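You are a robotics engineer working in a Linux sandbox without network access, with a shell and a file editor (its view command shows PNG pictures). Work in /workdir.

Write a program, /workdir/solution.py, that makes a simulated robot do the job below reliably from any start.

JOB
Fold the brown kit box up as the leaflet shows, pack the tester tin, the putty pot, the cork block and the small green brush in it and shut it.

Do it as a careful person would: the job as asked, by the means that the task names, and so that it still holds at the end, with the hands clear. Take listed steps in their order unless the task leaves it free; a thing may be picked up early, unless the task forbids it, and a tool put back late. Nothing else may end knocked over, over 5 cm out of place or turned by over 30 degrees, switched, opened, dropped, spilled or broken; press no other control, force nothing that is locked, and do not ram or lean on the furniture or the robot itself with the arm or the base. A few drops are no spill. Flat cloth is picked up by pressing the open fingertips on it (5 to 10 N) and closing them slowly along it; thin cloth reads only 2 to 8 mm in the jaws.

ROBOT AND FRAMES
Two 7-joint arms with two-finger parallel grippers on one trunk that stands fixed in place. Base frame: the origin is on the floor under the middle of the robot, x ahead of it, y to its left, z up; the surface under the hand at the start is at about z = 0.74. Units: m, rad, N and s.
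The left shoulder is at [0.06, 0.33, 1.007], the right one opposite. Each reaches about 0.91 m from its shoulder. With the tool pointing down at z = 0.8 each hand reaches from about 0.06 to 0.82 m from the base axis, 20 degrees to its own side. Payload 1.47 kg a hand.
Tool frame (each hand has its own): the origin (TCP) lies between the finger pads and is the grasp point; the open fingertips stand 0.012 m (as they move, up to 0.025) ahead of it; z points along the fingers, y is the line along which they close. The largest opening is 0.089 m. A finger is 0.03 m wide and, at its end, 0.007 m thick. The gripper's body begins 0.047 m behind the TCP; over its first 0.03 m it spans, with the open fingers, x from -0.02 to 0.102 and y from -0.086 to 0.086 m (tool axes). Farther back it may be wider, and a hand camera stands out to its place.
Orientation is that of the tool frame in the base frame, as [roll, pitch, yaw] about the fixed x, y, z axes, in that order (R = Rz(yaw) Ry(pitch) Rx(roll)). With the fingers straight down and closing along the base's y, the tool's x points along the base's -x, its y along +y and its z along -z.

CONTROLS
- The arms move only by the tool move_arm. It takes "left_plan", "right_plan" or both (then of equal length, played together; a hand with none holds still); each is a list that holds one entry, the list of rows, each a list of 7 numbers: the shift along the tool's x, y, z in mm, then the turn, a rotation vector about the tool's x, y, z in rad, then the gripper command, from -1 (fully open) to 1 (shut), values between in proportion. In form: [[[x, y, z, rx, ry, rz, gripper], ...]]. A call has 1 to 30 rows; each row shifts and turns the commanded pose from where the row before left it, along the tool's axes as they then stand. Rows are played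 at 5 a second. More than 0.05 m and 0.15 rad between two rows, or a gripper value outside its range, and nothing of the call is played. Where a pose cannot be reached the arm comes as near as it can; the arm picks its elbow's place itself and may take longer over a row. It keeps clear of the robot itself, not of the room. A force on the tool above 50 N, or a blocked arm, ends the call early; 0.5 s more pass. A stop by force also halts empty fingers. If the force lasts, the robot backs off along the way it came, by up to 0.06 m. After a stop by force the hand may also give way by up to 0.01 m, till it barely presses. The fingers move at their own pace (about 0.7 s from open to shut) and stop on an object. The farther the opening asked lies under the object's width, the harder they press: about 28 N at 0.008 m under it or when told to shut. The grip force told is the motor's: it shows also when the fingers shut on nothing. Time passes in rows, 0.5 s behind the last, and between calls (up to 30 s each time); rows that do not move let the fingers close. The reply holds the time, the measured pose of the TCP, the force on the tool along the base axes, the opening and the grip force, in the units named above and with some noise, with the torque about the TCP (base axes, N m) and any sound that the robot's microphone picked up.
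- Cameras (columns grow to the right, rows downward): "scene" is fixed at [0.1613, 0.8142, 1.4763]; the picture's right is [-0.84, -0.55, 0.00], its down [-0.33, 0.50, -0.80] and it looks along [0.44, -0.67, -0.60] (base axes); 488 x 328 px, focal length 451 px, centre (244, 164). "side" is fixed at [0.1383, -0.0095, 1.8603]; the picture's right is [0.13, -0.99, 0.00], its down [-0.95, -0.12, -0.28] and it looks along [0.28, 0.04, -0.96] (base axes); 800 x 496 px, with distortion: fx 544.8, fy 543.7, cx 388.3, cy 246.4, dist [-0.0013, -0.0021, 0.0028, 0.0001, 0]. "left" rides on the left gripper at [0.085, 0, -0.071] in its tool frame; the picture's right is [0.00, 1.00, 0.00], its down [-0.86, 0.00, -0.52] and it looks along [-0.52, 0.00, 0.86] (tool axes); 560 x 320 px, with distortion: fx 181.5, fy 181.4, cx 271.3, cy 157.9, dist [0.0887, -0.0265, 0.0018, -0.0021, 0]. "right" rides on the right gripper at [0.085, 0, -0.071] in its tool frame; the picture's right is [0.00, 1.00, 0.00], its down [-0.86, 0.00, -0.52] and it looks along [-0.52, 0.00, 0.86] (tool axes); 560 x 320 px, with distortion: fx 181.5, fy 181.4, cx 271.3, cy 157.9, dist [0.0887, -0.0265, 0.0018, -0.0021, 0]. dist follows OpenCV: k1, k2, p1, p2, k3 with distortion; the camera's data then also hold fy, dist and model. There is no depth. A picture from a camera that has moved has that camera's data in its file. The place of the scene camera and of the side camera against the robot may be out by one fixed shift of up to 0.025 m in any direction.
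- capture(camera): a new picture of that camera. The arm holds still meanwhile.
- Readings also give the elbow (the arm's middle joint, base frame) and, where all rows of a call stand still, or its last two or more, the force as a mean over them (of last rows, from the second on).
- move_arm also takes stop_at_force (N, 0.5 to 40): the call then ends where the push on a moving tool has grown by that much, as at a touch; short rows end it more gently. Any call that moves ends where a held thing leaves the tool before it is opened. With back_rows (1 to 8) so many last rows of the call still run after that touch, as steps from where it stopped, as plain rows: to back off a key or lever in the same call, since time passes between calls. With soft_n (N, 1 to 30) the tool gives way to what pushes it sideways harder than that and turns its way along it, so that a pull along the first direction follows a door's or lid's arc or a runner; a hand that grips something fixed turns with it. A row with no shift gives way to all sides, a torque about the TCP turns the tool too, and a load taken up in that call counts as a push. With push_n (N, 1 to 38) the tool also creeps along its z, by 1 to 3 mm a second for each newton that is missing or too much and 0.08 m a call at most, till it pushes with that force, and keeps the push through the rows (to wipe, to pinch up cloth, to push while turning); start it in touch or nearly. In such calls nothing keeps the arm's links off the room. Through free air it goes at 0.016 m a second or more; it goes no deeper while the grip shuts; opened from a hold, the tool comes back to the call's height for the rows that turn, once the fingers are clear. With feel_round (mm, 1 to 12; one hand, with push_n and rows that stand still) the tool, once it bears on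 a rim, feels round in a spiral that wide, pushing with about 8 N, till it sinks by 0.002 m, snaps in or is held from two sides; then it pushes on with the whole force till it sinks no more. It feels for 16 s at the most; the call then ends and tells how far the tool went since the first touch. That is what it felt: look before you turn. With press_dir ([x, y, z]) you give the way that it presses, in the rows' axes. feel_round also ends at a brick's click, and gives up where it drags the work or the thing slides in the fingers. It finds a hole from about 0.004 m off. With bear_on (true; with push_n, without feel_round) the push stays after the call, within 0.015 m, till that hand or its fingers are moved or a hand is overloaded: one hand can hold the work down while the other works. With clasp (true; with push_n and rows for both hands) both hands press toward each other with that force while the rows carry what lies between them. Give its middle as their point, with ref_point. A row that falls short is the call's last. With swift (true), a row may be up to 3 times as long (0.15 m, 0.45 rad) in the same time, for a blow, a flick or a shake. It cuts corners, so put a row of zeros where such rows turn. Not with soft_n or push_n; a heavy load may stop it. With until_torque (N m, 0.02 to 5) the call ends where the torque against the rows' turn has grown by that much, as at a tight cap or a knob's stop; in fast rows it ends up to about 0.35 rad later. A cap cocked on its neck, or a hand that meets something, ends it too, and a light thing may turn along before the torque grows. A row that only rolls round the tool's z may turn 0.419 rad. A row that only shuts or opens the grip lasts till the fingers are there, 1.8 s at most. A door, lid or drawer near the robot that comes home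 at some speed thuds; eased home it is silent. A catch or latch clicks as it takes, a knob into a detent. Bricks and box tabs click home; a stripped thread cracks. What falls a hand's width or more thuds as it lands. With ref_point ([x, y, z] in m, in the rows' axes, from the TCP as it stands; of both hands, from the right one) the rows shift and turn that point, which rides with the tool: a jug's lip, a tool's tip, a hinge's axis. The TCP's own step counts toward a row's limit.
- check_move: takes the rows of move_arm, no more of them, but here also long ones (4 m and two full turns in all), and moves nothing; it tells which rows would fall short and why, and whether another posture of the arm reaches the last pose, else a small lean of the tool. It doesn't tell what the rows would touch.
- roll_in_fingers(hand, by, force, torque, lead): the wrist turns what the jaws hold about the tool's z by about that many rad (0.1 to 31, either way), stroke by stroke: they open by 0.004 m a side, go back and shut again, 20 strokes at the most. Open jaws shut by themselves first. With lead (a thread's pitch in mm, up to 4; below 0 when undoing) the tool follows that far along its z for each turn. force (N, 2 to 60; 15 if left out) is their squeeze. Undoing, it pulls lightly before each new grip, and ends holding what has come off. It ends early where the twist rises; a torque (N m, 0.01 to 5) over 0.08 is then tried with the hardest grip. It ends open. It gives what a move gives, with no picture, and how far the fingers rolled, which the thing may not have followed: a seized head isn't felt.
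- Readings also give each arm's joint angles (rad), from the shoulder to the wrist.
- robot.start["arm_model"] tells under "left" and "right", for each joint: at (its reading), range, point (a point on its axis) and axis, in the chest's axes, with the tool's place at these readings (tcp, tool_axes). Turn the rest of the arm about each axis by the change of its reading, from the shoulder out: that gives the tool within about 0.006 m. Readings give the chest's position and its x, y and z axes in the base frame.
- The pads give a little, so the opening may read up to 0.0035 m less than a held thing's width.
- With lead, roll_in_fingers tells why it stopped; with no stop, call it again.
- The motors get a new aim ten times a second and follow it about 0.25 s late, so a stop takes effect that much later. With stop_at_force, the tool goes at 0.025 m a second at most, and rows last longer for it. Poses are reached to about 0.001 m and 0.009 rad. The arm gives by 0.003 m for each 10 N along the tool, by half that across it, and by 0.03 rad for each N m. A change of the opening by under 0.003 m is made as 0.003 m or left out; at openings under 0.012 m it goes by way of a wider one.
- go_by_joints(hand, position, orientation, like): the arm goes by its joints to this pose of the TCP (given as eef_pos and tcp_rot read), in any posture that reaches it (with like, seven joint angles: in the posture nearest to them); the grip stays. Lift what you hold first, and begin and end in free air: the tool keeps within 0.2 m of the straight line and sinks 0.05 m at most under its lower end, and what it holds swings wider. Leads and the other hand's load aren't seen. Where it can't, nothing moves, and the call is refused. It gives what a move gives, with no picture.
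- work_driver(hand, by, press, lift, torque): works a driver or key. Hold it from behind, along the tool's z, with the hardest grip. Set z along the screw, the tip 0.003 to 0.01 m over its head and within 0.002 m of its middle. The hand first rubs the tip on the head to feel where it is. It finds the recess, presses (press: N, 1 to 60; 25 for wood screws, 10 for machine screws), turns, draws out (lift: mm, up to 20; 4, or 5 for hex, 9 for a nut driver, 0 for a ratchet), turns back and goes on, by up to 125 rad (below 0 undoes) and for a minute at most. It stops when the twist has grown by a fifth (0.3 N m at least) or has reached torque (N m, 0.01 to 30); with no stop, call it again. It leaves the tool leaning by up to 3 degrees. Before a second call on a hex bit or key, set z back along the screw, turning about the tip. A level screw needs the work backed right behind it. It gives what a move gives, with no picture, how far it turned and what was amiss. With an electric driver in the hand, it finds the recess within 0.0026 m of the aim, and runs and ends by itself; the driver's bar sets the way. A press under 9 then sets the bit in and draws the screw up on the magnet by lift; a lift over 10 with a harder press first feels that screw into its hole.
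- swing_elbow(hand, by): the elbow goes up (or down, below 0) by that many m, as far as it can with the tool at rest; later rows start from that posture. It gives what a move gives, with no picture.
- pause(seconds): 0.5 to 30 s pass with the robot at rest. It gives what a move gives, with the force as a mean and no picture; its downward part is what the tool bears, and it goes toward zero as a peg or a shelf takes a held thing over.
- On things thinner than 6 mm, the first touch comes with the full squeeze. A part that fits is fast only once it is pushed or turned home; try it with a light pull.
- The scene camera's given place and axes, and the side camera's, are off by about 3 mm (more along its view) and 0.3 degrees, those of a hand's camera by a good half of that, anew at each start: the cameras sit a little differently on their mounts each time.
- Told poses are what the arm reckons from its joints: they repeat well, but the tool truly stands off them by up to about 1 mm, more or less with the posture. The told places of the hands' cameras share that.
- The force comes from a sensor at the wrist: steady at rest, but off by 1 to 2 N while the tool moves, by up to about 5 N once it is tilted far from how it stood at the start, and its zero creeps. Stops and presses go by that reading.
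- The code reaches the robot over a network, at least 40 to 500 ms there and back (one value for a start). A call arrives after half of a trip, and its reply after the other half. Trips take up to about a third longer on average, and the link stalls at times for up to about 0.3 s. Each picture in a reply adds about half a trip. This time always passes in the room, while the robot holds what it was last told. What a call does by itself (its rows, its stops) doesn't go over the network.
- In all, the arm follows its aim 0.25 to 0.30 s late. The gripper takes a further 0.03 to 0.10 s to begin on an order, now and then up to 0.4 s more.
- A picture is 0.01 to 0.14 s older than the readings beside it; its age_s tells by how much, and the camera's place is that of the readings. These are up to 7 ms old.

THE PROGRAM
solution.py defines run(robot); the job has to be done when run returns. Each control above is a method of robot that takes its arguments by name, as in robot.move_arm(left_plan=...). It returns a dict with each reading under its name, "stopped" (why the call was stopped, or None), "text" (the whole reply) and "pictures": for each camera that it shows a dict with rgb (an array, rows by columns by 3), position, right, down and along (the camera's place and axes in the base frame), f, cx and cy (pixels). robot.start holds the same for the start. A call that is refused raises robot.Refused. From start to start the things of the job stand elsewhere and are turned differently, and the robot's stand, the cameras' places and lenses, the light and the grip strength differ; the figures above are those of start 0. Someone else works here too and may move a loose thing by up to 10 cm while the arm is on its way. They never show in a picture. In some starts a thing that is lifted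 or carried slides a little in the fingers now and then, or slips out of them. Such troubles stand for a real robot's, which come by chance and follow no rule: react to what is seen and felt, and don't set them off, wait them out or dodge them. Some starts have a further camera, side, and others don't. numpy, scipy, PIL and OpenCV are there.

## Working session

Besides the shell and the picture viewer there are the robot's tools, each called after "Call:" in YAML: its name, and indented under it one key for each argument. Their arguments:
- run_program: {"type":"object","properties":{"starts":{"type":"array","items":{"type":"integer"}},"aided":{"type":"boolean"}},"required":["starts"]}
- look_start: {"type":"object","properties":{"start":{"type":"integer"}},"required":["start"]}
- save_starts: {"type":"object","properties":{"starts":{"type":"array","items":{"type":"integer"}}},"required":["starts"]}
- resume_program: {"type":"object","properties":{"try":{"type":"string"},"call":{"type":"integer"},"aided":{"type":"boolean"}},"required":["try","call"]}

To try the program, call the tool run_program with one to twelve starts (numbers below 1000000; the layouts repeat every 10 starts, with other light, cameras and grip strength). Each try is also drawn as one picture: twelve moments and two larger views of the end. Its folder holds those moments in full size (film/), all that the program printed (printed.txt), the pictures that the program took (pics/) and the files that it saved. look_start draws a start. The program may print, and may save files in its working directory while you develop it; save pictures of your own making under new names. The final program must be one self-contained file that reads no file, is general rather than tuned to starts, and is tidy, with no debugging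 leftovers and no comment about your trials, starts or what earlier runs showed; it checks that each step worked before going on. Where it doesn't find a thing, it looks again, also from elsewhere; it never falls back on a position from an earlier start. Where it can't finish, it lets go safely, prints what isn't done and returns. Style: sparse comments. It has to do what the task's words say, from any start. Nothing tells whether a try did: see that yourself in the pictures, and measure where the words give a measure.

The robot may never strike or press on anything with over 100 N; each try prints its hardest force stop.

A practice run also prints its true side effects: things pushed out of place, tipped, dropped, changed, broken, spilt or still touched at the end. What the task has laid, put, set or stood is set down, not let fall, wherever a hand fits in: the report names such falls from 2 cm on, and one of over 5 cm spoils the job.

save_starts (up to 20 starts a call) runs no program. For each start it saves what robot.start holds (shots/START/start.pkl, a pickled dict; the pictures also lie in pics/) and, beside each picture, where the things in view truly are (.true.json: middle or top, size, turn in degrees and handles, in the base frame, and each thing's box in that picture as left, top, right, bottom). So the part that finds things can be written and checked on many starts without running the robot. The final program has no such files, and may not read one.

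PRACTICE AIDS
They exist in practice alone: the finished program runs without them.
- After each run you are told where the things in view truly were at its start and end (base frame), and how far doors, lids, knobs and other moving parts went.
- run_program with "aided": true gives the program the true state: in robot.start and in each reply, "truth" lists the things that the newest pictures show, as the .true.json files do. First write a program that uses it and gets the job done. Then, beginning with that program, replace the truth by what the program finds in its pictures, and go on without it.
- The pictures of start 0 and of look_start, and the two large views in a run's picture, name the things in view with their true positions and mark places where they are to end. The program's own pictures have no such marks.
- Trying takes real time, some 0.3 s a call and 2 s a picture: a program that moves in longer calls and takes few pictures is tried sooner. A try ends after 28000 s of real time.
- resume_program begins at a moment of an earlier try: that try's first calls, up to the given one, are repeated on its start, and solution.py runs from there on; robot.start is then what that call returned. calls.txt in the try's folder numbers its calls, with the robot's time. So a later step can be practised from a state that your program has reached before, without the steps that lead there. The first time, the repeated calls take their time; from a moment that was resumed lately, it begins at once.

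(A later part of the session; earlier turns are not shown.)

```bash
cd /workdir && cat src/c_see.py
```

```text
# Seeing

LIGHT, YELLOW, GREEN, PALE, BRIGHT = range(5)


class View:
    """A hand camera's picture as colour maps that tell the things from the table. The hands are blanked out."""

    def __init__(self, picture, hand, hands):
        self.origin = A(picture['position']) * 1000
        self.axes = A([picture['right'], picture['down'], picture['along']])
        self.focal = A([picture['f'], picture.get('fy', picture['f'])])
        self.centre = A([picture['cx'], picture['cy']]) - 0.5
        self.dist = A(picture.get('dist', np.zeros(5)), float)
        rgb = np.float32(picture['rgb'])
        rgb += 0.12 * np.percentile(rgb[..., 1], 65)
        r, g, b = np.moveaxis(np.log(blurred(rgb, 1.1)), -1, 0)
        grey = rgb.mean(-1)
        self.maps = A([blurred(grey, 0.7) / blurred(grey, 9), g - b - 0.4 * (r - g), g - (r + b) / 2, b - r, g])
        self.maps[:, self.hidden(grey.shape, hand, hands)] = np.nan
        table = self.pixels(table_grid(np.arange(330, 800, 12), np.arange(-450, 451, 12)))
        for image in self.maps:
            image -= np.nanmedian(sample(image, table))

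    def hidden(self, shape, hand, hands):
        mask = np.zeros(shape, np.uint8)
        mask[int(self.centre[1] + 0.75 * self.focal[1]):] = 1
        for h, (p, R, w) in hands.items():
            d = tip_depth(w)
            blocks = [(-15, 15, s * w / 2, s * (w / 2 + out), z0, z1) for s in (1, -1)
                      for out, z0, z1 in ((8, d - 26, d), (13, d - 38, d - 26), (21, d - 58, d - 38))]
            blocks.append((-15, 15, -48, 48, -55, -37))
            if h != hand:
                blocks += [(-20, 20, -86, 86, -77, -47), (20, 104, -30, 30, -110, -47), (-55, 55, -55, 55, -330, -77)]
            for block in blocks:
                self.cover(mask, grid_points(*(np.linspace(*block[i:i + 2], 4) for i in (0, 2, 4))) @ R.T + p)
        return cv2.dilate(mask, np.ones((5, 5))) > 0

    def pixels(self, points):
        q = (points - self.origin) @ self.axes.T
        depth = np.maximum(q[..., 2], 1e-3)
        x, y = q[..., 0] / depth, q[..., 1] / depth
        k1, k2, p1, p2, k3 = self.dist
        r2 = x * x + y * y
        near = np.minimum(r2, 3.2)
        k = 1 + near * (k1 + near * (k2 + near * k3))
        uv = np.stack([x * k + 2 * p1 * x * y + p2 * (r2 + 2 * x * x), y * k + 2 * p2 * x * y + p1 * (r2 + 2 * y * y)], -1)
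        return np.where(r2[..., None] < 25, uv * self.focal + self.centre, -1e4)

    def step(self, kind, uv, out):
        return sample(self.maps[kind], uv - out) - sample(self.maps[kind], uv + out)

    def cover(self, mask, points):
        """Marks the points' convex hull."""
        uv = self.pixels(points)
        uv = uv[norm(uv - self.centre) < 1500]
        if len(uv) > 2:
            cv2.fillConvexPoly(mask, cv2.convexHull(np.int32(uv + 0.5)), 1)

    def silhouette(self, frame, angles):
        mask = np.zeros(self.maps.shape[1:], np.uint8)
        for points in panel_points(angles):
            self.cover(mask, frame.world(points))
        return mask

    def blank_walls(self, frame, angles):
        """Blanks out the parts of the box that stand higher than the things."""
        mask = np.zeros(self.maps.shape[1:], np.uint8)
        for points in panel_points(angles):
            if (points[:, 2] > 24).sum() > 2:
                self.cover(mask, frame.world(points[points[:, 2] > 24]))
        self.maps[:, mask > 0] = np.nan

    def card_map(self, frame, angles):
        """Above zero where the picture has the card's colour, judged by the box and the table round it."""
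        yellow, box = self.maps[YELLOW], self.silhouette(frame, angles)
        sheet = box | self.silhouette(frame, dict.fromkeys(PANELS, 0))
        ring = cv2.dilate(sheet, np.ones((91, 91))) > cv2.dilate(sheet, np.ones((11, 11)))
        card, table = (yellow[where & np.isfinite(yellow)] for where in (box > 0, ring))
        if min(len(card), len(table)) < 300:
            return np.zeros_like(yellow)
        level = np.percentile(table, 60)
        level += np.clip(np.percentile(card, 40) - level, 0.04, 0.09) / 2
        return np.nan_to_num(soft((yellow - level) / 0.02))


def sample(image, uv):
    """The image's values at these pixels; nan outside of it."""
    return cv2.remap(image, np.float32(uv).reshape(-1, uv.shape[-2], 2), None, cv2.INTER_LINEAR,
                     borderValue=np.nan).reshape(uv.shape[:-1])


def blurred(image, sigma):
    return cv2.GaussianBlur(image, (0, 0), sigma)


def grid_points(*ranges):
    return np.stack(np.meshgrid(*ranges, indexing='ij'), -1).reshape(-1, len(ranges))


def table_grid(xs, ys):
    return grid_points(xs, ys, [TABLE]).reshape(len(xs), len(ys), 3)


def posed(poses, points):
    """The points as they lie for each pose (x, y, yaw) on the table."""
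    c, s = ray(poses[:, 2:])
    x, y, z = points.T
    return np.stack([poses[:, :1] + c * x - s * y, poses[:, 1:2] + s * x + c * y, TABLE + z + 0 * c], -1)


def around(pose, shift, turn, steps):
    """Poses on a grid round this one."""
    return pose + grid_points(*(np.linspace(-r, r, 2 * n + 1) for r, n in zip((shift, shift, turn), steps)))


def best_poses(score, poses, count=1, apart=25):
    scores = np.concatenate([score(poses[i:i + 2000]) for i in range(0, len(poses), 2000)])
    found = []
    for _ in range(count):
        found.append(poses[np.argmax(scores)])
        scores[norm((poses - found[-1]) * [1, 1, 3]) < apart] = -np.inf
    return found


def soft(x):
    return x / np.sqrt(1 + x * x)


def dot(a, b):
    return np.einsum('...i,...i', a, b)


def sheet_edges(step=6):
    """Points along the flat sheet's rims and creases: panel, the panel across the crease (or -1), point, way out."""
    names, rows = list(PANELS), []
    for i, (name, (parent, _, _, outline)) in enumerate(PANELS.items()):
        corners = A(outline, float)
        sense = np.sign(cv2.contourArea(np.float32(corners), True))
        for a, b in zip(corners, np.roll(corners, -1, 0)):
            n = max(1, round(norm(b - a) / step))
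            for p in a + np.outer((np.arange(n) + 0.5) / n, b - a):
                joined = [k for k in names if (k == parent or PANELS[k][0] == name)
                          and cv2.pointPolygonTest(np.float32(PANELS[k][3]), tuple(p), True) > -0.3]
                if joined in ([], [parent]):
                    rows.append((i, names.index(parent) if joined else -1, (*p, CARD / 2),
                                 (*(sense * unit(b - a)[::-1] * [1, -1]), 0)))
    return [A(column) for column in zip(*rows)]


def panel_bounds():
    """Each panel's outline as half-planes a x + b y <= c."""
    bounds = np.zeros((len(PANELS), 8, 3))
    for rows, (*_, outline) in zip(bounds, PANELS.values()):
        lines = ConvexHull(outline).equations
        rows[:len(lines)] = lines
    return bounds


SHEET_EDGES, PANEL_BOUNDS = sheet_edges(), panel_bounds()


class BoxEdges:
    """The edges of the folded box that a view shows, each as a pair of points on its two sides."""

    def __init__(self, view, frame, angles):
        self.view = view
        eye = frame.local(view.origin)
        R, t = (A(part) for part in zip(*placements(angles).values()))
        panel, parent, flat, way = SHEET_EDGES
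        point = np.einsum('nij,nj->ni', R[panel], flat) + t[panel]
        out = np.einsum('nij,nj->ni', R[panel], way)
        face, other = R[panel, :, 2], R[parent, :, 2]
        sight = point - eye
        across = np.cross(np.cross(face, out), sight)
        across *= (np.sign(dot(across, out)) / np.maximum(norm(across), 1e-9))[:, None]

        # A rim shows its outermost corner, a crease its inner corner from within and else its outer one.
        crease = parent >= 0
        within = (dot(face, sight) < 0) & (dot(other, sight) < 0)
        corner = np.sign(dot(across, face))[:, None] * face
        corner[crease] = np.where(within[:, None], face + other, -0.5 * (face + other))[crease]
        point = point + CARD / 2 * corner
        pixel = norm(sight) / view.focal[0]

        first, gap = self.first_hit(eye, point + across * (1 + 2 * pixel)[:, None], R, t)
        covered = self.first_hit(eye, point - across, R, t)[1] < -6
        self.on_table = np.isinf(gap)
        alike = np.where(self.on_table, 0, abs(dot(R[first, :, 2], face)))
        weight = np.clip(3.5 * (1 - alike), 0, 1) * np.minimum(1, 1.3 / pixel)
        keep = ~covered & (gap > -6 - 4 * pixel) & (weight > 0.1) & ~(crease & (dot(face, other) > 0.95))
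        self.point, self.across = point[keep], (across * pixel[:, None])[keep]
        self.weight, self.on_table = weight[keep], self.on_table[keep]

    @staticmethod
    def first_hit(eye, points, R, t):
        """The first panel on the line of sight to each point, and how far behind the point it is met."""
        start = np.einsum('kji,kj->ki', R, eye - t)[:, None]
        way = (points - eye) @ R
        k = (CARD / 2 - start[..., 2]) / np.where(way[..., 2] == 0, 1e-9, way[..., 2])
        hit = start + k[..., None] * way
        hit[..., 2] = 1
        inside = (hit @ PANEL_BOUNDS.transpose(0, 2, 1)).max(-1) <= 0.5
        k = np.where(inside & (k > 0), k, np.inf)
        return k.argmin(0), (k.min(0) - 1) * norm(points - eye)

    def responses(self, poses, reach, every=1):
        """Above zero where an edge shows as it should; reach is in pixels to each side."""
        uv, out = (self.view.pixels(posed(poses, p[::every])) for p in (self.point, self.point + self.across))
        light = self.view.step(LIGHT, uv, (out - uv) * reach) / 0.2
        yellow = self.view.step(YELLOW, uv, (out - uv) * (reach + 1.2)) / 0.055
        against_table = 0.7 * np.maximum(soft(yellow), -0.3) + 0.3 * soft(abs(light))
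        against_card = soft(np.hypot(light, 0.5 * yellow))
        return (np.where(self.on_table[::every], against_table, against_card) - 0.4) * self.weight[::every]


def box_score(edges, reach, every=1):
    return lambda poses: sum(np.nansum(e.responses(poses, reach, every), 1) for e in edges if len(e.point))


class BoxFit:
    """The box's place and fold angles, as they fit the views."""

    def __init__(self, views, pose, angles):
        self.views, self.pose, self.angles = views, pose, dict(angles)
        self.cards = [view.card_map(Frame(*pose), angles) for view in views]

    def edges(self, angles=()):
        return [BoxEdges(view, Frame(*self.pose), {**self.angles, **dict(angles)}) for view in self.views]

    def score(self, angles=(), reach=1.6):
        area = sum((card * view.silhouette(Frame(*self.pose), {**self.angles, **dict(angles)})).sum()
                   for view, card in zip(self.views, self.cards))
        return box_score(self.edges(angles), reach)(self.pose[None])[0] + 0.005 * area

    def support(self):
        """How well the edges in sight show."""
        pairs = [(e.responses(self.pose[None], 1.6)[0], e.weight) for e in self.edges() if len(e.point)]
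        return sum(np.nansum(r) for r, _ in pairs) / max(100, sum(weight[np.isfinite(r)].sum() for r, weight in pairs))

    def refine(self):
        for shift, turn, reach in ((8, 2.4, 4), (3, 0.9, 2.2), (1.2, 0.36, 1.6)):
            self.pose = best_poses(box_score(self.edges(), reach), around(self.pose, shift, turn, (3, 3, 3)))[0]
        return self

    def fit_angle(self, name, angles, reach):
        angles = angles[angles >= (-45 if 'ear' in name else 0)]
        self.angles[name] = float(max(angles, key=lambda a: self.score({name: a}, reach)))

    def fit_angles(self, names):
        """Panels that hang on each other are tried together, in their usual states."""
        if names in USUAL_STATES:
            self.angles.update(max((dict(zip(names, state)) for state in USUAL_STATES[names]), key=lambda a: self.score(a, 4)))
        else:
            for name in names:
                self.fit_angle(name, np.arange(-42, 127, 6), 3)
        self.refine()
        for name in names:
            self.fit_angle(name, self.angles[name] + np.arange(-12, 13, 2), 1.6)
        return self


def find_box(views, pose, angles, names, poses):
    """Fits the named angles and the box's place: near the pose, or near one of the poses if that fits better."""
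    near = BoxFit(views, pose, angles)
    rough = best_poses(box_score(near.edges(), 7, every=3), poses, 3)
    far = max((BoxFit(views, p, angles).refine() for p in rough), key=BoxFit.support)
    near.fit_angles(names)
    if Frame(*far.pose).distance(Frame(*near.pose)) < 4:
        return near
    far.fit_angles(names)
    near.cards = far.cards = max(near, far, key=BoxFit.support).cards
    return max(near, far, key=BoxFit.score)


def disc(radius):
    out = ray(np.arange(0, 360, 18)).T
    return radius * out, out


def bar(x0, x1, half):
    xs, ys = np.linspace(x0, x1, round((x1 - x0) / 9) + 2)[1:-1], np.linspace(-half, half, round(half / 4) + 2)[1:-1]
    marks = A([(x, s * half, 0, s) for x in xs for s in (1, -1)] + [(x, y, s, 0) for y in ys for x, s in ((x0, -1), (x1, 1))])
    return marks[:, :2], marks[:, 2:]


# A thing's coloured patches: the map that shows it, by how much, its edge, its height, how far down its sides show too.
PATCHES = {'tester tin': [(PALE, 0.2, disc(19.5), 24, 0)],
           'putty pot': [(GREEN, 0.12, disc(24.5), 23, 4)],
           'cork block': [(YELLOW, 0.06, bar(-34.5, 34.5, 21.5), 21, 20)],
           'small green brush': [(GREEN, 0.1, bar(-63, 7, 9), 15, 10), (YELLOW, 0.06, bar(31, 63, 12), 11, 5)]}


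def patch_responses(view, name, poses, reach):
    """For each pose, how well each point of the thing's edges shows; reach is in mm to each side."""
    responses = []
    for kind, size, (edge, out), height, depth in PATCHES[name]:
        point, beyond = (posed(poses, np.insert(p, 2, height, 1)) for p in (edge, edge + reach * out))
        down = (dot(beyond - point, view.origin - point) > 0)[..., None] * depth * UP
        uv = view.pixels(point - down)
        responses.append(soft(view.step(kind, uv, view.pixels(beyond - down) - uv) / size))
    return np.nan_to_num(np.hstack(responses))


def find_thing(views, name, places):
    """The thing's best pose near any of the places, and how clearly the best view shows it there."""
    def score(reach):
        def of(poses):
            return sum(patch_responses(view, name, poses, reach).mean(1)
                       * np.minimum(1, 300 / norm(poses[:, :2] - view.origin[:2])) ** power for view in views)
        power = 0 if reach > 5 else 1
        return of

    turns = [0] if is_round(name) else np.arange(0, 180 * len(PATCHES[name]), 15)
    poses = np.column_stack([np.repeat(places, len(turns), 0), np.tile(turns, len(places))])
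    found = []
    for pose in best_poses(score(7), poses, 4):
        for shift, turn, reach in ((7, 10, 4), (2.4, 3, 2.8)):
            pose = best_poses(score(reach), around(pose, shift, turn, (4, 4, 0 if is_round(name) else 4)))[0]
        found.append((max(patch_responses(view, name, pose[None], 4).mean() for view in views), pose))
    clarity, pose = max(found, key=lambda f: f[0])
    return Frame(*pose), clarity


def find_leaflet(views):
    """Points of the table that the leaflet stands on or hides."""
    grid = table_grid(np.arange(450, 900, 15), np.arange(-600, 601, 15))
    covered = np.zeros(grid.shape[:2], bool)
    for view in views:
        paper = np.uint8((view.maps[PALE] > 0.18) & (view.maps[BRIGHT] > 0.25))
        paper = cv2.morphologyEx(paper, cv2.MORPH_OPEN, np.ones((3, 3)))
        paper = cv2.morphologyEx(paper, cv2.MORPH_CLOSE, np.ones((5, 5)))
        _, labels, stats, _ = cv2.connectedComponentsWithStats(paper)
        big = np.float32((stats[:, cv2.CC_STAT_AREA] > 1500)[labels] & (labels > 0))
        covered |= sample(big, view.pixels(grid)) > 0.5
    covered = np.maximum.accumulate(covered)
    return grid[covered & ~ndimage.binary_erosion(covered)]
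```

```bash
cd /workdir && sed -n 1,330p src/d_job.py
```

```text
class Crease:
    """Poses of the fingertips' leading edge in the plane across a crease: u outward from it, z up."""

    def __init__(self, foot, out, R):
        self.foot, self.out, self.R = foot, out, R

    def at(self, u, z):
        return touch(self.foot + self.out * u + UP * z, self.R, self.out)

    def arc(self, angle, radius, below=0):
        """At the rim of a panel of this radius, or that far below the rim."""
        return self.at(*(A([0, CARD / 2]) + radius * ray(angle) + CARD / 2 * ray(angle - 90)
                         - below * ray(max(angle, 90))))

    def load(self, angle, squeeze, turning):
        u, z = turning * ray(angle + 90) - squeeze * ray(angle)
        return self.out * u + UP * z

    def settle(self, tcp, radius):
        """Shifts the crease so that the hand, where it stands, is at the rim of the flat panel."""
        off = tcp - self.at(radius, 0)[0]
        self.foot = self.foot + self.out * (off @ self.out) + UP * off[2]


class Job:
    HOVER = 115

    def __init__(self, robot):
        self.H = Hands(robot)
        self.B = None
        self.angles = dict.fromkeys(PANELS, 0.0)
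        self.things = {}
        self.leaflet = np.zeros((0, 3))
        self.free = 'right'
        self.stances = {h: (180,) for h in HANDS}

    # Getting about

    def upright(self, h, turn, x, y, lean=0):
        """Fingers down, turned against the box as nearly as the wrist allows, leaning to the hand's own side."""
        turn = np.clip(turn + SIGN[h] * self.B.yaw, *turn_range(h, self.B.p(x, y)))
        return rot(self.B.d(-SIGN[h], 0), lean) @ facing(h, turn)

    def aside(self, h, y, opening=0):
        """Out of the other hand's way, with a good view of the box."""
        return tip(self.B.p(50, SIGN[h] * y, 170), self.upright(h, 170, 50, SIGN[h] * y), opening)

    def travel(self, goals):
        H, ways = self.H, {}
        for h, goal in goals.items():
            ways[h] = H.rise(h, min(self.HOVER, goal[0][2] - TABLE - 24))
            via = A([420, self.B.o[1] + SIGN[h] * 175, TABLE + 175])
            ways[h] += H.swing(h, (ways[h][-1][0], H.aim[h][1]), goal, via)
        H.move(ways, swift=True)
        if H.adrift:
            H.anchor()
            H.move({h: [goal] for h, goal in goals.items()})

    def go_home(self, stances):
        """The joints drift as the hands go about; this brings them back to postures with room to move."""
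        self.stances = stances
        self.travel({h: home(h, stance[0], 0) for h, stance in stances.items()})
        for h, stance in stances.items():
            self.H.take_posture(h, *stance)

    def hover(self, goals, panels=()):
        """Brings the hands over their work and looks; follows the box if it has moved."""
        for _ in range(4):
            before = self.B
            self.travel(goals())
            self.locate(panels)
            if before.distance(self.B) < 20:
                return
        raise Hitch('the box keeps moving')

    def step(self, what, look, done, work, tries=3):
        """Looks, and works until a look shows that it is done."""
        upset = False
        for n in range(tries + 1):
            try:
                if upset:
                    self.go_home(self.stances)
                upset = False
                look()
                if done():
                    return
                if n < tries:
                    work()
            except Hitch as hitch:
                print(f'{what}: {hitch}')
                self.back_off()
                upset = True
        raise Unfinished(what)

    def back_off(self):
        """Takes the load off both hands, lets go and lifts them."""
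        H = self.H
        openings = {h: min(OPEN, H.width(h) + 20) if H.width(h) > 1.5 else None for h in HANDS}
        with suppress(Hitch):
            H.move({h: [(*H.pose(h), openings[h]), STAY, STAY] for h in HANDS}, slipping=True)
        for _ in range(3):
            with suppress(Hitch):
                H.move({h: H.rise(h, self.HOVER) for h in HANDS})
                return H.anchor()

    def clutter(self, but=None):
        return np.vstack([np.zeros((0, 3))] + [thing_outline(n, p) for n, p in self.things.items() if n != but])

    def room(self, poses, patch, margin=25):
        return np.minimum(gaps(poses, self.clutter(), patch), gaps(poses, self.leaflet, patch) - margin)

    def standing_leaflet(self):
        return np.vstack([self.leaflet + z * A([0.3, 0, 1]) for z in range(20, 261, 30)])

    def clear_turn(self, h, x, y):
        """The camera ahead, or turned inward as far as the leaflet demands."""
        for turn in (180, 165, 150):
            pose = tip(self.B.p(x, y), self.upright(h, turn, x, y))
            if np.min(hand_gap(pose, self.standing_leaflet()), initial=99) > 25:
                return turn
        return 135

    def finger_room(self, poses, h, rim, places):
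        """Room for a finger beside the rim, at each of these places along it."""
        return A([self.room(poses, (x - 19, x + 19, SIGN[h] * rim, SIGN[h] * (rim + 28)), 40) for x in places])

    def finger_place(self, h, rim, places):
        room = self.finger_room(self.B.pose[None], h, rim, places)[:, 0]
        return places[np.argmax(np.minimum(room, 10))]

    # Folding

    def holder(self, h, x, y, turn=180, lean=25, height=0):
        """The hand that holds the card down, at a height over its spot."""
        R = self.upright(h, turn, x, SIGN[h] * y, lean)
        return tip(self.B.p(x, SIGN[h] * y, CARD) - R[:, 2] * height / cosd(lean), R)

    def hold_down(self, h, spot, force, brace=(0, 0)):
        loads = (-UP * force / 2, -UP * force, self.B.d(*brace) - UP * force)
        return ([self.holder(h, *spot, height=z) for z in (50, 15, 4)]
                + [self.H.pressing(h, self.holder(h, *spot), f) for f in loads])

    def meet_rim(self, h, C, radius, holding):
        """Slides a finger over the table against the rim of a flat panel."""
        H = self.H

        def on_table(u, push=0, down=3):
            return H.pressing(h, C.at(radius + u, 0), -C.out * push - down * UP)

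        H.move({h: [C.at(radius + 9, z) for z in (55, 15, 4)] + [on_table(8, 0, 5), on_table(8, 0, 10), STAY, STAY], **holding})
        if H.force(h)[2] < 4:
            raise Brink('there is no table beside the rim')
        H.move({h: [on_table(*k) for k in ((8,), (7,), (3,), (0, 2), (0, 7))] + [STAY]})
        for more in (-2.5, -5, -7.5):
            if H.force(h) @ C.out > 3.5:
                break
            H.move({h: [on_table(more, 7), STAY]})
        expect(H.force(h) @ C.out > 2.5 and H.pose(h)[0][2] < C.at(0, 2.5)[0][2], 'the rim was not felt')
        C.settle(H.pose(h)[0], radius)

    def bend(self, h, name, C, radius, over, seconds, holding, eased):
        """Lifts a panel's rim by friction, gets under it and bends it so far that it springs back to its place."""
        H = self.H

        def lift(t):
            load = C.load(t, np.interp(t, [0, 5, 42], [11, 16, 16]), np.interp(t, [0, 3, 20], [0.3, 1, 3.8]))
            return H.pressing(h, C.arc(t, radius), load)

        def push(t):
            load = C.load(t, np.interp(t, [20, 45, 85], [7.5, 6.5, 0]), np.interp(t, [18, 35, 100], [1.2, 4, 3.2]))
            return H.pressing(h, C.arc(t, radius, 8), load)

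        start = self.angles[name] - 8
        if start < 12:
            self.meet_rim(h, C, radius, holding)
            H.move({h: [lift(t) for t in (0, 0, 2, 5, 9, 15, 23, 32, 42)]})
            expect(H.force(h) @ C.out > 2.5, 'the rim slipped')
            ways, start = [C.arc(30, radius), C.arc(20, radius + 5), C.arc(18, radius + 5, 8)], 18
        else:
            outside = C.arc(start, radius + 6, 8)
            H.move({h: [(outside[0] + UP * 50, *outside[1:]), outside], **holding})
            ways = []
        ways += [C.arc(start, radius + 1, 8)] + [push(t) for t in (19, 24, 32, 44, 58, *span(58, over, 15)) if t > start]
        H.move({h: ways, OTHER[h]: [STAY] * (len(ways) - 1) + [eased]})
        if seconds:
            H.wait(seconds)
        H.move({h: [C.arc(t, radius, 8) for t in span(over, 0.55 * over, 18)] + [C.arc(0.48 * over, radius + 14)]})

    def fold_panel(self, h, name, crease, spot, radius, over, seconds, least):
        """crease() gives the place on the crease where the finger works; spot() is the holder's."""
        o, out = OTHER[h], A(PANELS[name][2])

        def across():
            rim = A(crease()) + (radius + 16) * out
            turn = 270 if out[0] else self.clear_turn(h, *rim)
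            return Crease(self.B.p(*crease()), self.B.d(*out), self.upright(h, turn, *rim))

        def goals():
            return {h: across().at(radius + 10, self.HOVER), o: self.holder(o, *spot(), height=self.HOVER)}

        def work():
            more = 8 if self.angles[name] > 0.8 * least else 0
            holding = {o: self.hold_down(o, spot(), 27, 7 * out)}
            eased = self.H.pressing(o, self.holder(o, *spot()), -8 * UP)
            self.bend(h, name, across(), radius, min(over + more, 166), seconds and seconds + more, holding, eased)
            self.angles[name] = least + 6

        self.step(f'folding the {name}', lambda: self.hover(goals, [name]), lambda: self.angles[name] > least, work)

    def fold_side(self, h):
        def x():
            return self.finger_place(h, 156, (0, 15, -15, 30, -30, 45, -45))

        self.fold_panel(h, h + ' side', lambda: (x(), SIGN[h] * 106.5), lambda: (x(), 25),
                        radius=49, over=157, seconds=10, least=79)

    def fold_wing(self, h):
        def x():
            return self.finger_place(h, 144, (200, 212, 190, 224, 234))

        self.fold_panel(h, h + ' wing', lambda: (x(), SIGN[h] * 102), lambda: (x() - 5, 22),
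                        radius=41.5, over=160, seconds=8, least=86)

    def fold_flap(self, h):
        self.fold_panel(h, 'flap', lambda: (268.5, SIGN[h] * 12), lambda: (178, 22, 205, 22),
                        radius=40.5, over=108, seconds=0, least=40)

    def fold_ears(self, h):
        s, o, spot = SIGN[h], OTHER[h], (30, 22)
        ears = {1: h + ' back ear', -1: h + ' front ear'}
        turn = self.clear_turn(h, 115, s * 142)

        def beside(x, y, z=28):
            return tip(self.B.p(x, s * y, z), self.upright(h, turn, 0, s * 130))

        def on_ear(end, t, gap=0):
            along, normal = A([end * cosd(t), -s * sind(t)]), A([end * sind(t), s * cosd(t)])
            point = A([end * 73.2, s * 109]) + 44 * along + (CARD / 2 + gap) * normal
            return touch(self.B.p(*point, 20), beside(0, 0)[1], self.B.d(*normal))

        def goals():
            return {h: beside(20, 142, self.HOVER), o: self.holder(o, *spot, height=self.HOVER)}

        def work():
            self.H.move({h: [beside(20, 142, z) for z in (75, 45, 28)], o: self.hold_down(o, spot, 22)})
            for end, name in ears.items():
                if self.angles[name] < 72:
                    self.H.move({h: [beside(end * 112, 142)]
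                                 + [on_ear(end, t) for t in (0, 15, 35, 55, 75, 90, 105, 125, 145, 165)]})
                    self.H.wait(1.5)
                    self.H.move({h: [on_ear(end, t) for t in (145, 125, 105)] + [on_ear(end, 86, 6), beside(end * 100, 142)]})
                    self.angles[name] = 88
            self.H.move({h: [beside(-45, y) for y in (142, 122, 113, 113, 138)]})

        self.step(f'folding the {h} ears', lambda: self.hover(goals, [h + ' side', *ears.values()]),
                  lambda: min(self.angles[n] for n in ears.values()) > 72, work)

    def astride(self, h, x, y, z, opening):
        """The fingers on both sides of the front wall."""
        R = self.upright(h, 270, x, SIGN[h] * y, 15)
        return tip(self.B.p(x, SIGN[h] * (y + 0.27 * (z - 20)), z), R, opening)

    def fold_front(self, h):
        H, s, o, spot = self.H, SIGN[h], OTHER[h], (32, 22)
        walls = ('front wall', 'wall top', 'inner wall')
        presses = []
        H.heard = ''

        def across(x):
            return Crease(self.B.p(x, s * 20), self.B.d(-1, 0), self.upright(h, 270, -190, s * 20))

        def rolled():
            return sum(self.angles[n] for n in walls) > 245

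        def goals():
            x = -129 if self.angles['front wall'] < 15 else -76.5
            return {h: across(x).at(61, self.HOVER), o: self.holder(o, *spot, height=self.HOVER)}

        def work():
            holding = {o: self.hold_down(o, spot, 30, (-11, 0))}
            C = across(-76.5)
            if self.angles['front wall'] < 15:
                try:
                    self.lift_front(h, across(-129), holding)
                except Brink:
                    self.back_off()
                    return self.slide(self.place_inland, o, self.astride_side)
                self.raise_front(h, C)
            elif not rolled():
                H.move({h: [C.at(75, 100), C.at(75, 62)], **holding})
                H.move({h: [C.at(*k) for k in ((45, 62), (28, 62), (10, 63), (-8, 63), (-22, 60))]})
            if not rolled():
                self.roll_front(h, C)
            self.lock_front(h, C.R)
            presses.append(h)
            self.angles.update(dict.fromkeys(walls, 90.0))

        self.step('rolling the front wall into its slots', lambda: self.hover(goals, walls),
                  lambda: rolled() and ('click' in H.heard or len(presses) > 1), work, tries=5)

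    def lift_front(self, h, C, holding):
        H = self.H
        self.meet_rim(h, C, 51, holding)
        loads = {t: C.load(t, np.interp(t, [0, 8, 40, 65], [12, 18, 18, 14]), np.interp(t, [0, 3, 30], [0.5, 1.5, 5.3]))
                 for t in (0, 0.5, 2, 5, 9, 15, 22, 30, 40, 50, 62)}
        H.move({h: [H.pressing(h, C.arc(t, 51), load) for t, load in loads.items()]})
        expect(H.force(h) @ C.out > 2.5, 'the rim slipped')
        H.move({h: [C.arc(50, 48), C.arc(36, 51), C.arc(28, 62), C.at(62, 20), C.at(60, 5)]})

    def on_inner(self, h, C, wall, top, inner, force=0, below=12):
        """The fingertip near the inner wall's end; it bears with its other edge once that end points down."""
        total = wall + top + inner
        u, z = (A([0, CARD / 2]) + 49.1 * ray(wall) + 6.7 * ray(wall + top) + 47.7 * ray(total)
                + CARD / 2 * ray(total - 90) - below * ray(max(total, 90)))
        thickness = abs(C.out @ C.R) @ A([30, 12, 0])
        u -= thickness * np.clip((total - 172) / 30, 0, 1)
        return self.H.pressing(h, C.at(u, max(z, 3)), C.load(total, 0, force))

    def raise_front(self, h, C):
        self.H.move({h: [self.on_inner(h, C, *k) for k in (
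            (0, 7, 5), (0, 14, 11), (4, 22, 16), (10, 30, 20), (20, 36, 22), (32, 38, 22), (45, 38, 20),
            (57, 36, 20, 3), (69, 36, 20, 3), (80, 36, 20, 3), (88, 40, 20, 3))]})
        expect(self.H.force(h) @ C.out > 1.2, 'the wall did not come up')

    def roll_front(self, h, C):
        H = self.H
        H.move({h: [self.on_inner(h, C, 89, *k, below=10) for k in ((52, 20, 6), (68, 21, 6), (82, 22, 7))]})
        expect(norm(H.force(h)) < 16, 'the ears are in the way')
```

```bash
cd /workdir && sed -n 330,640p src/d_job.py
```

```text
        expect(norm(H.force(h)) < 16, 'the ears are in the way')
        H.move({h: [self.on_inner(h, C, 89, 90, inner, 7, below=10) for inner in (28, 38, 48)]})

    def lock_front(self, h, R):
        """The other hand pinches the two walls together, then this one presses the tabs home."""
        H, B, s, o = self.H, self.B, SIGN[h], OTHER[h]

        def pinch(x, z, opening):
            return self.astride(o, x, 68, z, opening)

        def on_top(z):
            return tip(B.p(-72, s * 20, z), R)

        halfway = tip(B.p(0, -s * 110, 110), self.upright(o, 225, 0, -s * 110, 20))
        H.move({o: H.rise(o, 55) + [halfway, pinch(-61, 100, 72)]}, swift=True)
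        H.move({o: [pinch(-61, z, 72) for z in (60, 26, 26, 13)] + [pinch(-61, 10, 50), STAY, STAY]})
        H.move({o: [pinch(-64, 10, 37), pinch(-67, 10, 24), STAY]})
        H.move({o: [pinch(-68.5, 10, 0), pinch(-71.5, 10, 0), STAY]})
        for _ in range(12):
            if H.width(o) > 12:
                H.wait(1.5)
        expect(5 < H.width(o) < 15, 'the two walls did not come together')
        H.move({o: [pinch(-73, 10, 0), STAY], h: H.rise(h, 72) + [on_top(66)]})
        H.move({o: [pinch(-73, 10, 16), STAY]})
        for force in (8, 28):
            H.move({h: [H.pressing(h, on_top(52), -UP * force), STAY]}, slipping=True)
        H.move({h: [on_top(53), on_top(70)], o: [STAY, pinch(-73, 10, 26), STAY, pinch(-73, 70, 26)]}, slipping=True)

    # Sliding the box to where the arms can work on it

    def candidates(self, xs, patches, yaw):
        """Places for the box, and a cost for getting there past the things on the table."""
        x0, y0, yaw0 = self.B.pose
        turns = np.linspace(yaw0, yaw, 7)
        grid = np.meshgrid(xs, y0 + np.arange(-150, 151, 10), turns)
        poses = np.column_stack([g.ravel() for g in grid])
        cost = 0.15 * abs(poses[:, 1] - SIGN[self.free] * 40) + 2 * abs(poses[:, 2] - turns[-1])
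        for patch in patches:
            enough = min(12, self.room(self.B.pose[None], patch)[0])
            for k in (0.2, 0.4, 0.6, 0.8, 1):
                cost += 20 * np.maximum(0, enough - self.room(self.B.pose + k * (poses - self.B.pose), patch))
        return poses, cost

    def place_inland(self):
        x, y, yaw = self.B.pose
        poses, cost = self.candidates([x + 35], [(-180, 130, -110, 110), (130, 309, -144, 144)], 0.6 * yaw)
        return Frame(*poses[np.argmin(cost + 0.3 * abs(poses[:, 1] - y))])

    def place_for_lid(self):
        s = SIGN[self.free]
        poses, cost = self.candidates(np.arange(340, 451, 10), [(-78, 130, -110, 110), (130, 309, -144, 144)], 2 * s)
        rim = poses[:, :2] + 325 * ray(poses[:, 2]).T
        cost += 5 * np.maximum(0, norm(rim - A([60, s * 318])) - 685) + 1.5 * abs(poses[:, 0] - 395)
        for h in HANDS:
            cost += 10 * np.maximum(0, 10 - self.finger_room(poses, h, 144, (190, 212, 234)).max(0))
        return Frame(*poses[np.argmin(cost)])

    def place_for_packing(self):
        poses, cost = self.candidates(np.arange(440, 491, 10), [(-78, 300, -112, 112)], 2 * SIGN[self.free])
        cost += abs(poses[:, 0] - 467) + np.maximum(0, 50 - self.room(poses, (-78, 260, -110, 110)))
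        return Frame(*poses[np.argmin(cost)])

    def astride_front(self, h, z, opening):
        return self.astride(h, -73.2, 55, z, opening)

    def astride_side(self, h, z, opening):
        return tip(self.B.p(10, SIGN[h] * 106.5, z), self.upright(h, 180, 10, SIGN[h] * 106.5), opening)

    def slide(self, choose, h, grip):
        H, o = self.H, OTHER[h]
        goal = []

        def goals():
            return {h: grip(h, self.HOVER, 34), o: self.aside(o, 130)}

        def work():
            B = self.B
            goal[:] = [choose()]
            H.move({h: [grip(h, z, 34) for z in (75, 50, 22)] + [(None, None, 0), STAY, STAY]})
            expect(0.7 < H.width(h) < 15, 'the wall is not between the fingers')
            frames = [Frame(*(B.pose + k * k * (3 - 2 * k) * (goal[0].pose - B.pose))) for k in span(0, 1, 0.125)]
            ways = {k: [(F.world(B.local(H.aim[k][0])), F.R @ B.R.T @ H.aim[k][1], None) for F in frames] for k in HANDS}
            ways[h] += [STAY, (None, None, 30), STAY, STAY]
            H.move(ways)
            self.B = goal[0]

        self.step('sliding the box', lambda: self.hover(goals), lambda: goal and self.B.distance(goal[0]) < 20, work)

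    # Raising the back wall and shutting the lid

    def raise_back(self, h):
        """Pinches the flap and carries it round the back wall's crease."""
        H, s, o, spot = self.H, SIGN[h], OTHER[h], (-25, 25, 10, 22)

        def on_flap(wall, lid, opening, away=0, z=21, pull=0):
            total = wall + lid
            x, z0 = A([76.5, CARD / 2]) + 49 * ray(wall) + (142.5 + pull) * ray(total)
            R = self.upright(h, 90, 268, s * 15, 50)
            Q = rot(self.B.d(0, -1), 0.55 * total)
            return tip(self.B.p(x, s * 15, z0) + Q @ (UP * (z - CARD / 2) - R[:, 2] * away), Q @ R, opening)

        def goals():
            above = self.aside(h, 170) if self.angles['back wall'] > 15 else on_flap(0, 0, 74, 140)
            return {h: above, o: self.holder(o, *spot, height=self.HOVER)}

        def work():
            rest = self.angles['back wall'], self.angles['lid']
            H.move({h: [on_flap(*rest, 74, away, 16) for away in (100, 60, 20, 0, 0, 0)], o: self.hold_down(o, spot, 24)})
            H.move({h: [on_flap(*rest, opening, 0, z) for opening, z in ((55, 19), (35, 21), (15, 21), (0, 21), (0, 21))]})
            walls = [t for t in (1, 4, 10, *range(18, 91, 8)) if t > rest[0]]
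            H.move({h: [on_flap(t, min(8, 0.7 * t), 0, pull=2.5) for t in walls]})
            H.wait(2)
            H.move({h: [on_flap(t, 3, 0, pull=1) for t in (84, 76, 68, 60, 52, 44)]})
            H.move({h: [on_flap(42, 2, 50, away) for away in (0, 0, 0, 35, 70)], o: H.rise(o, 75)})
            self.angles.update({'back wall': 39.0, 'lid': 2.0})

        self.step('raising the back wall', lambda: self.hover(goals, ['back wall']),
                  lambda: self.angles['back wall'] > 28, work)

    def on_wall_top(self, h, z):
        B, s = self.B, SIGN[h]
        R = rot(B.d(-s, 0), 15) @ rot(B.d(0, -1), 25) @ self.upright(h, 0, -84, s * 25)
        return tip(B.p(-84, s * 25, z - CARD), R)

    def shut(self, h):
        s, o = SIGN[h], OTHER[h]

        def goals():
            x = 60 if self.angles['lid'] > 80 else 150
            return {h: tip(self.B.p(x, s * 190, 150), self.upright(h, 180, x, s * 190, 20)), o: self.on_wall_top(o, 130)}

        def work():
            self.swing_lid(h)
            self.tuck_flap(h)
            self.angles.update({'back wall': 89.0, 'lid': 91.0, 'flap': 87.0})
            self.H.wait(4)

        self.step('shutting the lid', lambda: self.hover(goals, ['back wall', 'lid']),
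                  lambda: self.angles['back wall'] > 80 and self.angles['back wall'] + self.angles['lid'] > 174, work)

    def swing_lid(self, h):
        """One hand holds the front wall down, this one pushes the lid over from behind."""
        H, B, s, o = self.H, self.B, SIGN[h], OTHER[h]
        C = Crease(B.p(76.5, s * 55), B.d(1, 0), self.upright(h, 180, 150, s * 55, 20))

        def on_lid(wall, lid, below, force=0, gap=0):
            total = wall + lid
            u, z = (A([gap, CARD / 2]) + 49 * ray(wall) + 144.4 * ray(total) + CARD / 2 * ray(total - 90)
                    - below * ray(max(total, 90)))
            return H.pressing(h, C.at(u, z), C.load(total, 0, force))

        start = min(32, self.angles['back wall'] - 6)
        behind = on_lid(start, 0, 54, gap=16)[0]
        H.move({o: [self.on_wall_top(o, z) for z in (95, 64, 55)]
                + [H.pressing(o, self.on_wall_top(o, 51.5), -force * UP) for force in (10, 20)],
                h: [(behind + B.d(0, s * 135, 70), C.R, 0)]})
        expect(H.force(o)[2] > 10, 'the front wall was not felt')
        H.move({h: [(behind + B.d(0, s * y, z), C.R, 0) for y, z in ((80, 45), (0, 35), (0, 0))]})
        ways = [on_lid(*k) for k in ((start, 0, 54), (38, 0, 51), (46, 2, 46), (54, 6, 40), (64, 9, 33), (74, 10, 26), (84, 10, 20))]
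        for angles in ((12, 20, 30, 38), (43, 47), (52, 58)):
            H.move({h: ways + [on_lid(90, t, 22 + t / 3, 2) for t in angles]})
            expect(norm(H.force(h)) < 12, 'the lid is caught')
            ways = []

    def tuck_flap(self, h):
        """This hand backs the box up and eases the lid down while the other bends the flap in behind the front wall."""
        H, B, s, o = self.H, self.B, SIGN[h], OTHER[h]
        front = Crease(B.p(76.5, -s * 15), B.d(-1, 0), H.aim[o][1])

        def on_flap(total, flap, force=0, gap=0):
            n = ray(total + flap + 90)
            x, z = A([0, 50.4]) + 143 * ray(total) + 21 * ray(total + flap) - (3 + gap) * n
            return H.pressing(o, front.at(-x, z), B.d(force * n[0], 0, force * n[1]))

        def straddle(total, back=0, up=0):
            """One finger is behind the back wall, the other on the lid."""
            R = rot(B.d(0, 1), 193 - total) @ self.upright(h, 270, 40, s * 20)
            return tip(B.p(77.9 + back, s * 20, 32 + up) + 43 * B.d(cosd(total - 13), 0, sind(total - 13)), R, 86)

        def on_top(z):
            return touch(B.p(-50, -s * 15, z), front.R, UP)

        H.move({o: H.rise(o, 0) + [front.at(185, 75), front.at(185, 125), front.at(170, 145), on_flap(148, 53, gap=18),
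                                   STAY, on_flap(148, 53, gap=5), on_flap(151, 56, 1), on_flap(153, 60, 2)]})
        H.move({h: [(H.aim[h][0] + B.d(30, 0, 35), None, None), straddle(154, 22, 50), STAY]}, swift=True)
        H.move({h: [straddle(154, *k) for k in ((20, 22), (10, 10), (3, 3), (0, 0))]}, slipping=True)
        for stages in (((154, 72, 3.5), (156, 85, 5), (158, 96, 6), (160, 104, 6.5)), ((164, 102, 6), (167.5, 100, 6))):
            H.move({o: [on_flap(*k) for k in stages],
                    h: [H.pressing(h, straddle(k[0] + 1), B.d(-k[2], 0, -4)) for k in stages]}, slipping=True)
        H.move({h: [H.pressing(h, straddle(172), B.d(-2, 0, -5))]}, slipping=True)
        H.move({o: [front.at(150, 66), front.at(160, 75), front.at(155, 100), on_top(88)]}, slipping=True)
        H.move({o: [on_top(z) for z in (72, 62, 55, 51, 49.5)], h: [straddle(172)]}, slipping=True)
        H.wait(4)
        H.move({h: [straddle(172, *k) for k in ((4, 2), (12, 10), (20, 70))]}, slipping=True)
        H.move({o: H.rise(o, 100)})

    # Packing

    def spot(self, name):
        """Where a thing is to lie in the box, and the hand's turn that puts it there."""
        s = SIGN[self.tin_hand]
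        return {'tester tin': (-6, s * 64, 90), 'putty pot': (-6, -s * 66, 90),
                'cork block': (-17, -s * 2, 180), 'small green brush': (47, 0, 90)}[name]

    def packed(self, name):
        x, y, _ = self.B.local(thing_outline(name, self.things[name])).T
        return x.min() > -61 and x.max() < 72 and abs(y).max() < 98

    def grasp(self, h, name):
        """The grip on a thing that keeps the hand best clear of everything else."""
        _, _, height, width, along = THINGS[name]
        place = self.things[name]
        point = place.p(along, 0, max(2.5, height - 14) + (CARD if self.packed(name) else 0))
        low, high = turn_range(h, point)
        if is_round(name):
            turns = np.arange(low + 20, 240, 15)
        else:
            turns = (SIGN[h] * place.yaw - low) % 180 + low + A([0, 180])
            turns = turns[turns < high]
        obstacles = np.vstack([self.clutter(name), self.B.world(np.vstack(panel_points(self.angles))), self.standing_leaflet()])
        grips = []
        for turn in turns:
            for spare in (26, 17):
                grip = (*tip(point, facing(h, turn), width)[:2], width + spare)
                crowding = np.maximum(0, 12 - np.sort(hand_gap(grip, obstacles))[:5]).sum()
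                grips.append((crowding + 0.04 * abs(turn - 120) - 0.2 * spare, grip))
        return min(grips, key=lambda g: g[0])[1]

    def pack(self, name):
        H, width = self.H, THINGS[name][3]
        chosen = {}

        def look():
            for _ in range(4):
                before = self.things[name]
                y = self.B.local(before.o)[1]
                h = chosen['hand'] if chosen and abs(y) < 110 else 'left' if y > 0 else 'right'
                p, R, w = H.aim[h] if chosen.get('laid') else self.grasp(h, name)
                self.travel({h: (A([p[0], p[1], TABLE + 135]), R, OPEN), OTHER[h]: self.aside(OTHER[h], 230, OPEN)})
                chosen.update(hand=h, laid=False)
                self.locate(thing=name)
                if norm(before.o - self.things[name].o) < 25:
                    return
            raise Hitch('it keeps moving')

        def work():
            h = chosen['hand']
            chosen['set_down'] = False
            p, R, w = self.grasp(h, name)
            H.move({h: H.swing(h, H.aim[h], (p + 75 * UP, R, w)) + [(p + 30 * UP, R, w), (p, R, w)]})
            H.move({h: [(p, R, width + 8), (p, R, width - 7), STAY, STAY]})
            expect(self.holds(h, name), 'the grip missed')
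            try:
                self.carry(h, name, p)
            except Hitch:
                if self.holds(h, name):
                    up = H.rise(h, 72)
                    H.move({h: up + H.swing(h, (up[-1][0], up[0][1]), (p + 68 * UP, R, None))
                            + [(p + z * UP, R, None) for z in (20, 1)]})
                raise
            chosen.update(laid=True, set_down=True)

        self.step(f'packing the {name}', look, lambda: chosen.get('set_down') and self.packed(name), work, tries=6)

    def holds(self, h, name):
        return abs(self.H.width(h) - THINGS[name][3] + 1) < 5 and self.H.read[h + '_grip_force'] > 5

    def carry(self, h, name, start):
        H, B = self.H, self.B
        x, y, turn = self.spot(name)
        R = self.upright(h, turn, x, y)
        held = H.aim[h][1].T @ (start - self.things[name].o)
        low = B.p(x, y, 0 if self.packed(name) else CARD) + R @ held + 0.3 * UP
        up = (start + 68 * UP, H.aim[h][1], None)
        H.move({h: [(start + 20 * UP, None, None), up]})
        expect(self.holds(h, name), 'it slipped out')
        beside = (B.p(min(x, 0), SIGN[h] * 170, up[0][2] - TABLE), R, None)
        H.move({h: H.swing(h, up, beside) + [(low + 66 * UP, R, None)]})
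        expect(self.holds(h, name), 'it slipped out')
        H.move({h: [(low + z * UP, R, None) for z in (40, 15, 4, 0)] + [STAY]})
        H.move({h: [(None, None, H.width(h) + 11), STAY, STAY, (low + 30 * UP, R, None), (low + 70 * UP, R, None)]})
        self.things[name] = Frame(*B.p(x, y)[:2], self.things[name].yaw + heading(R[:, 0]) - heading(up[1][:, 0]))

    def run(self):
        for h in HANDS:
            self.H.take_posture(h, *self.stances[h])
        self.survey()
        first = 'left' if self.B.yaw > 0 else 'right'
        second, free, other = OTHER[first], self.free, OTHER[self.free]
        self.fold_side(first)
        self.fold_side(second)
        self.fold_ears(second)
        self.fold_ears(first)
        self.go_home({first: (240,), second: (180,)})
        self.fold_front(first)
        self.slide(self.place_for_lid, 'right' if self.B.yaw > 0 else 'left', self.astride_front)
        self.go_home({free: (240,), other: (200,)})
        self.fold_flap(free)
        self.fold_wing(free)
        self.fold_wing(other)
        self.slide(self.place_for_packing, 'right' if self.B.yaw > 0 else 'left', self.astride_front)
        self.go_home({free: (90, ELBOW_WIDE), other: (20, ELBOW_WIDE)})
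        self.raise_back(free)
        self.go_home({h: (120,) for h in HANDS})
        self.tin_hand = 'left' if self.B.local(self.things['tester tin'].o)[1] > 0 else 'right'
        for name in THINGS:
            self.pack(name)
        self.go_home({free: (180,), other: (10, ELBOW_OUT)})
        self.shut(free)
```

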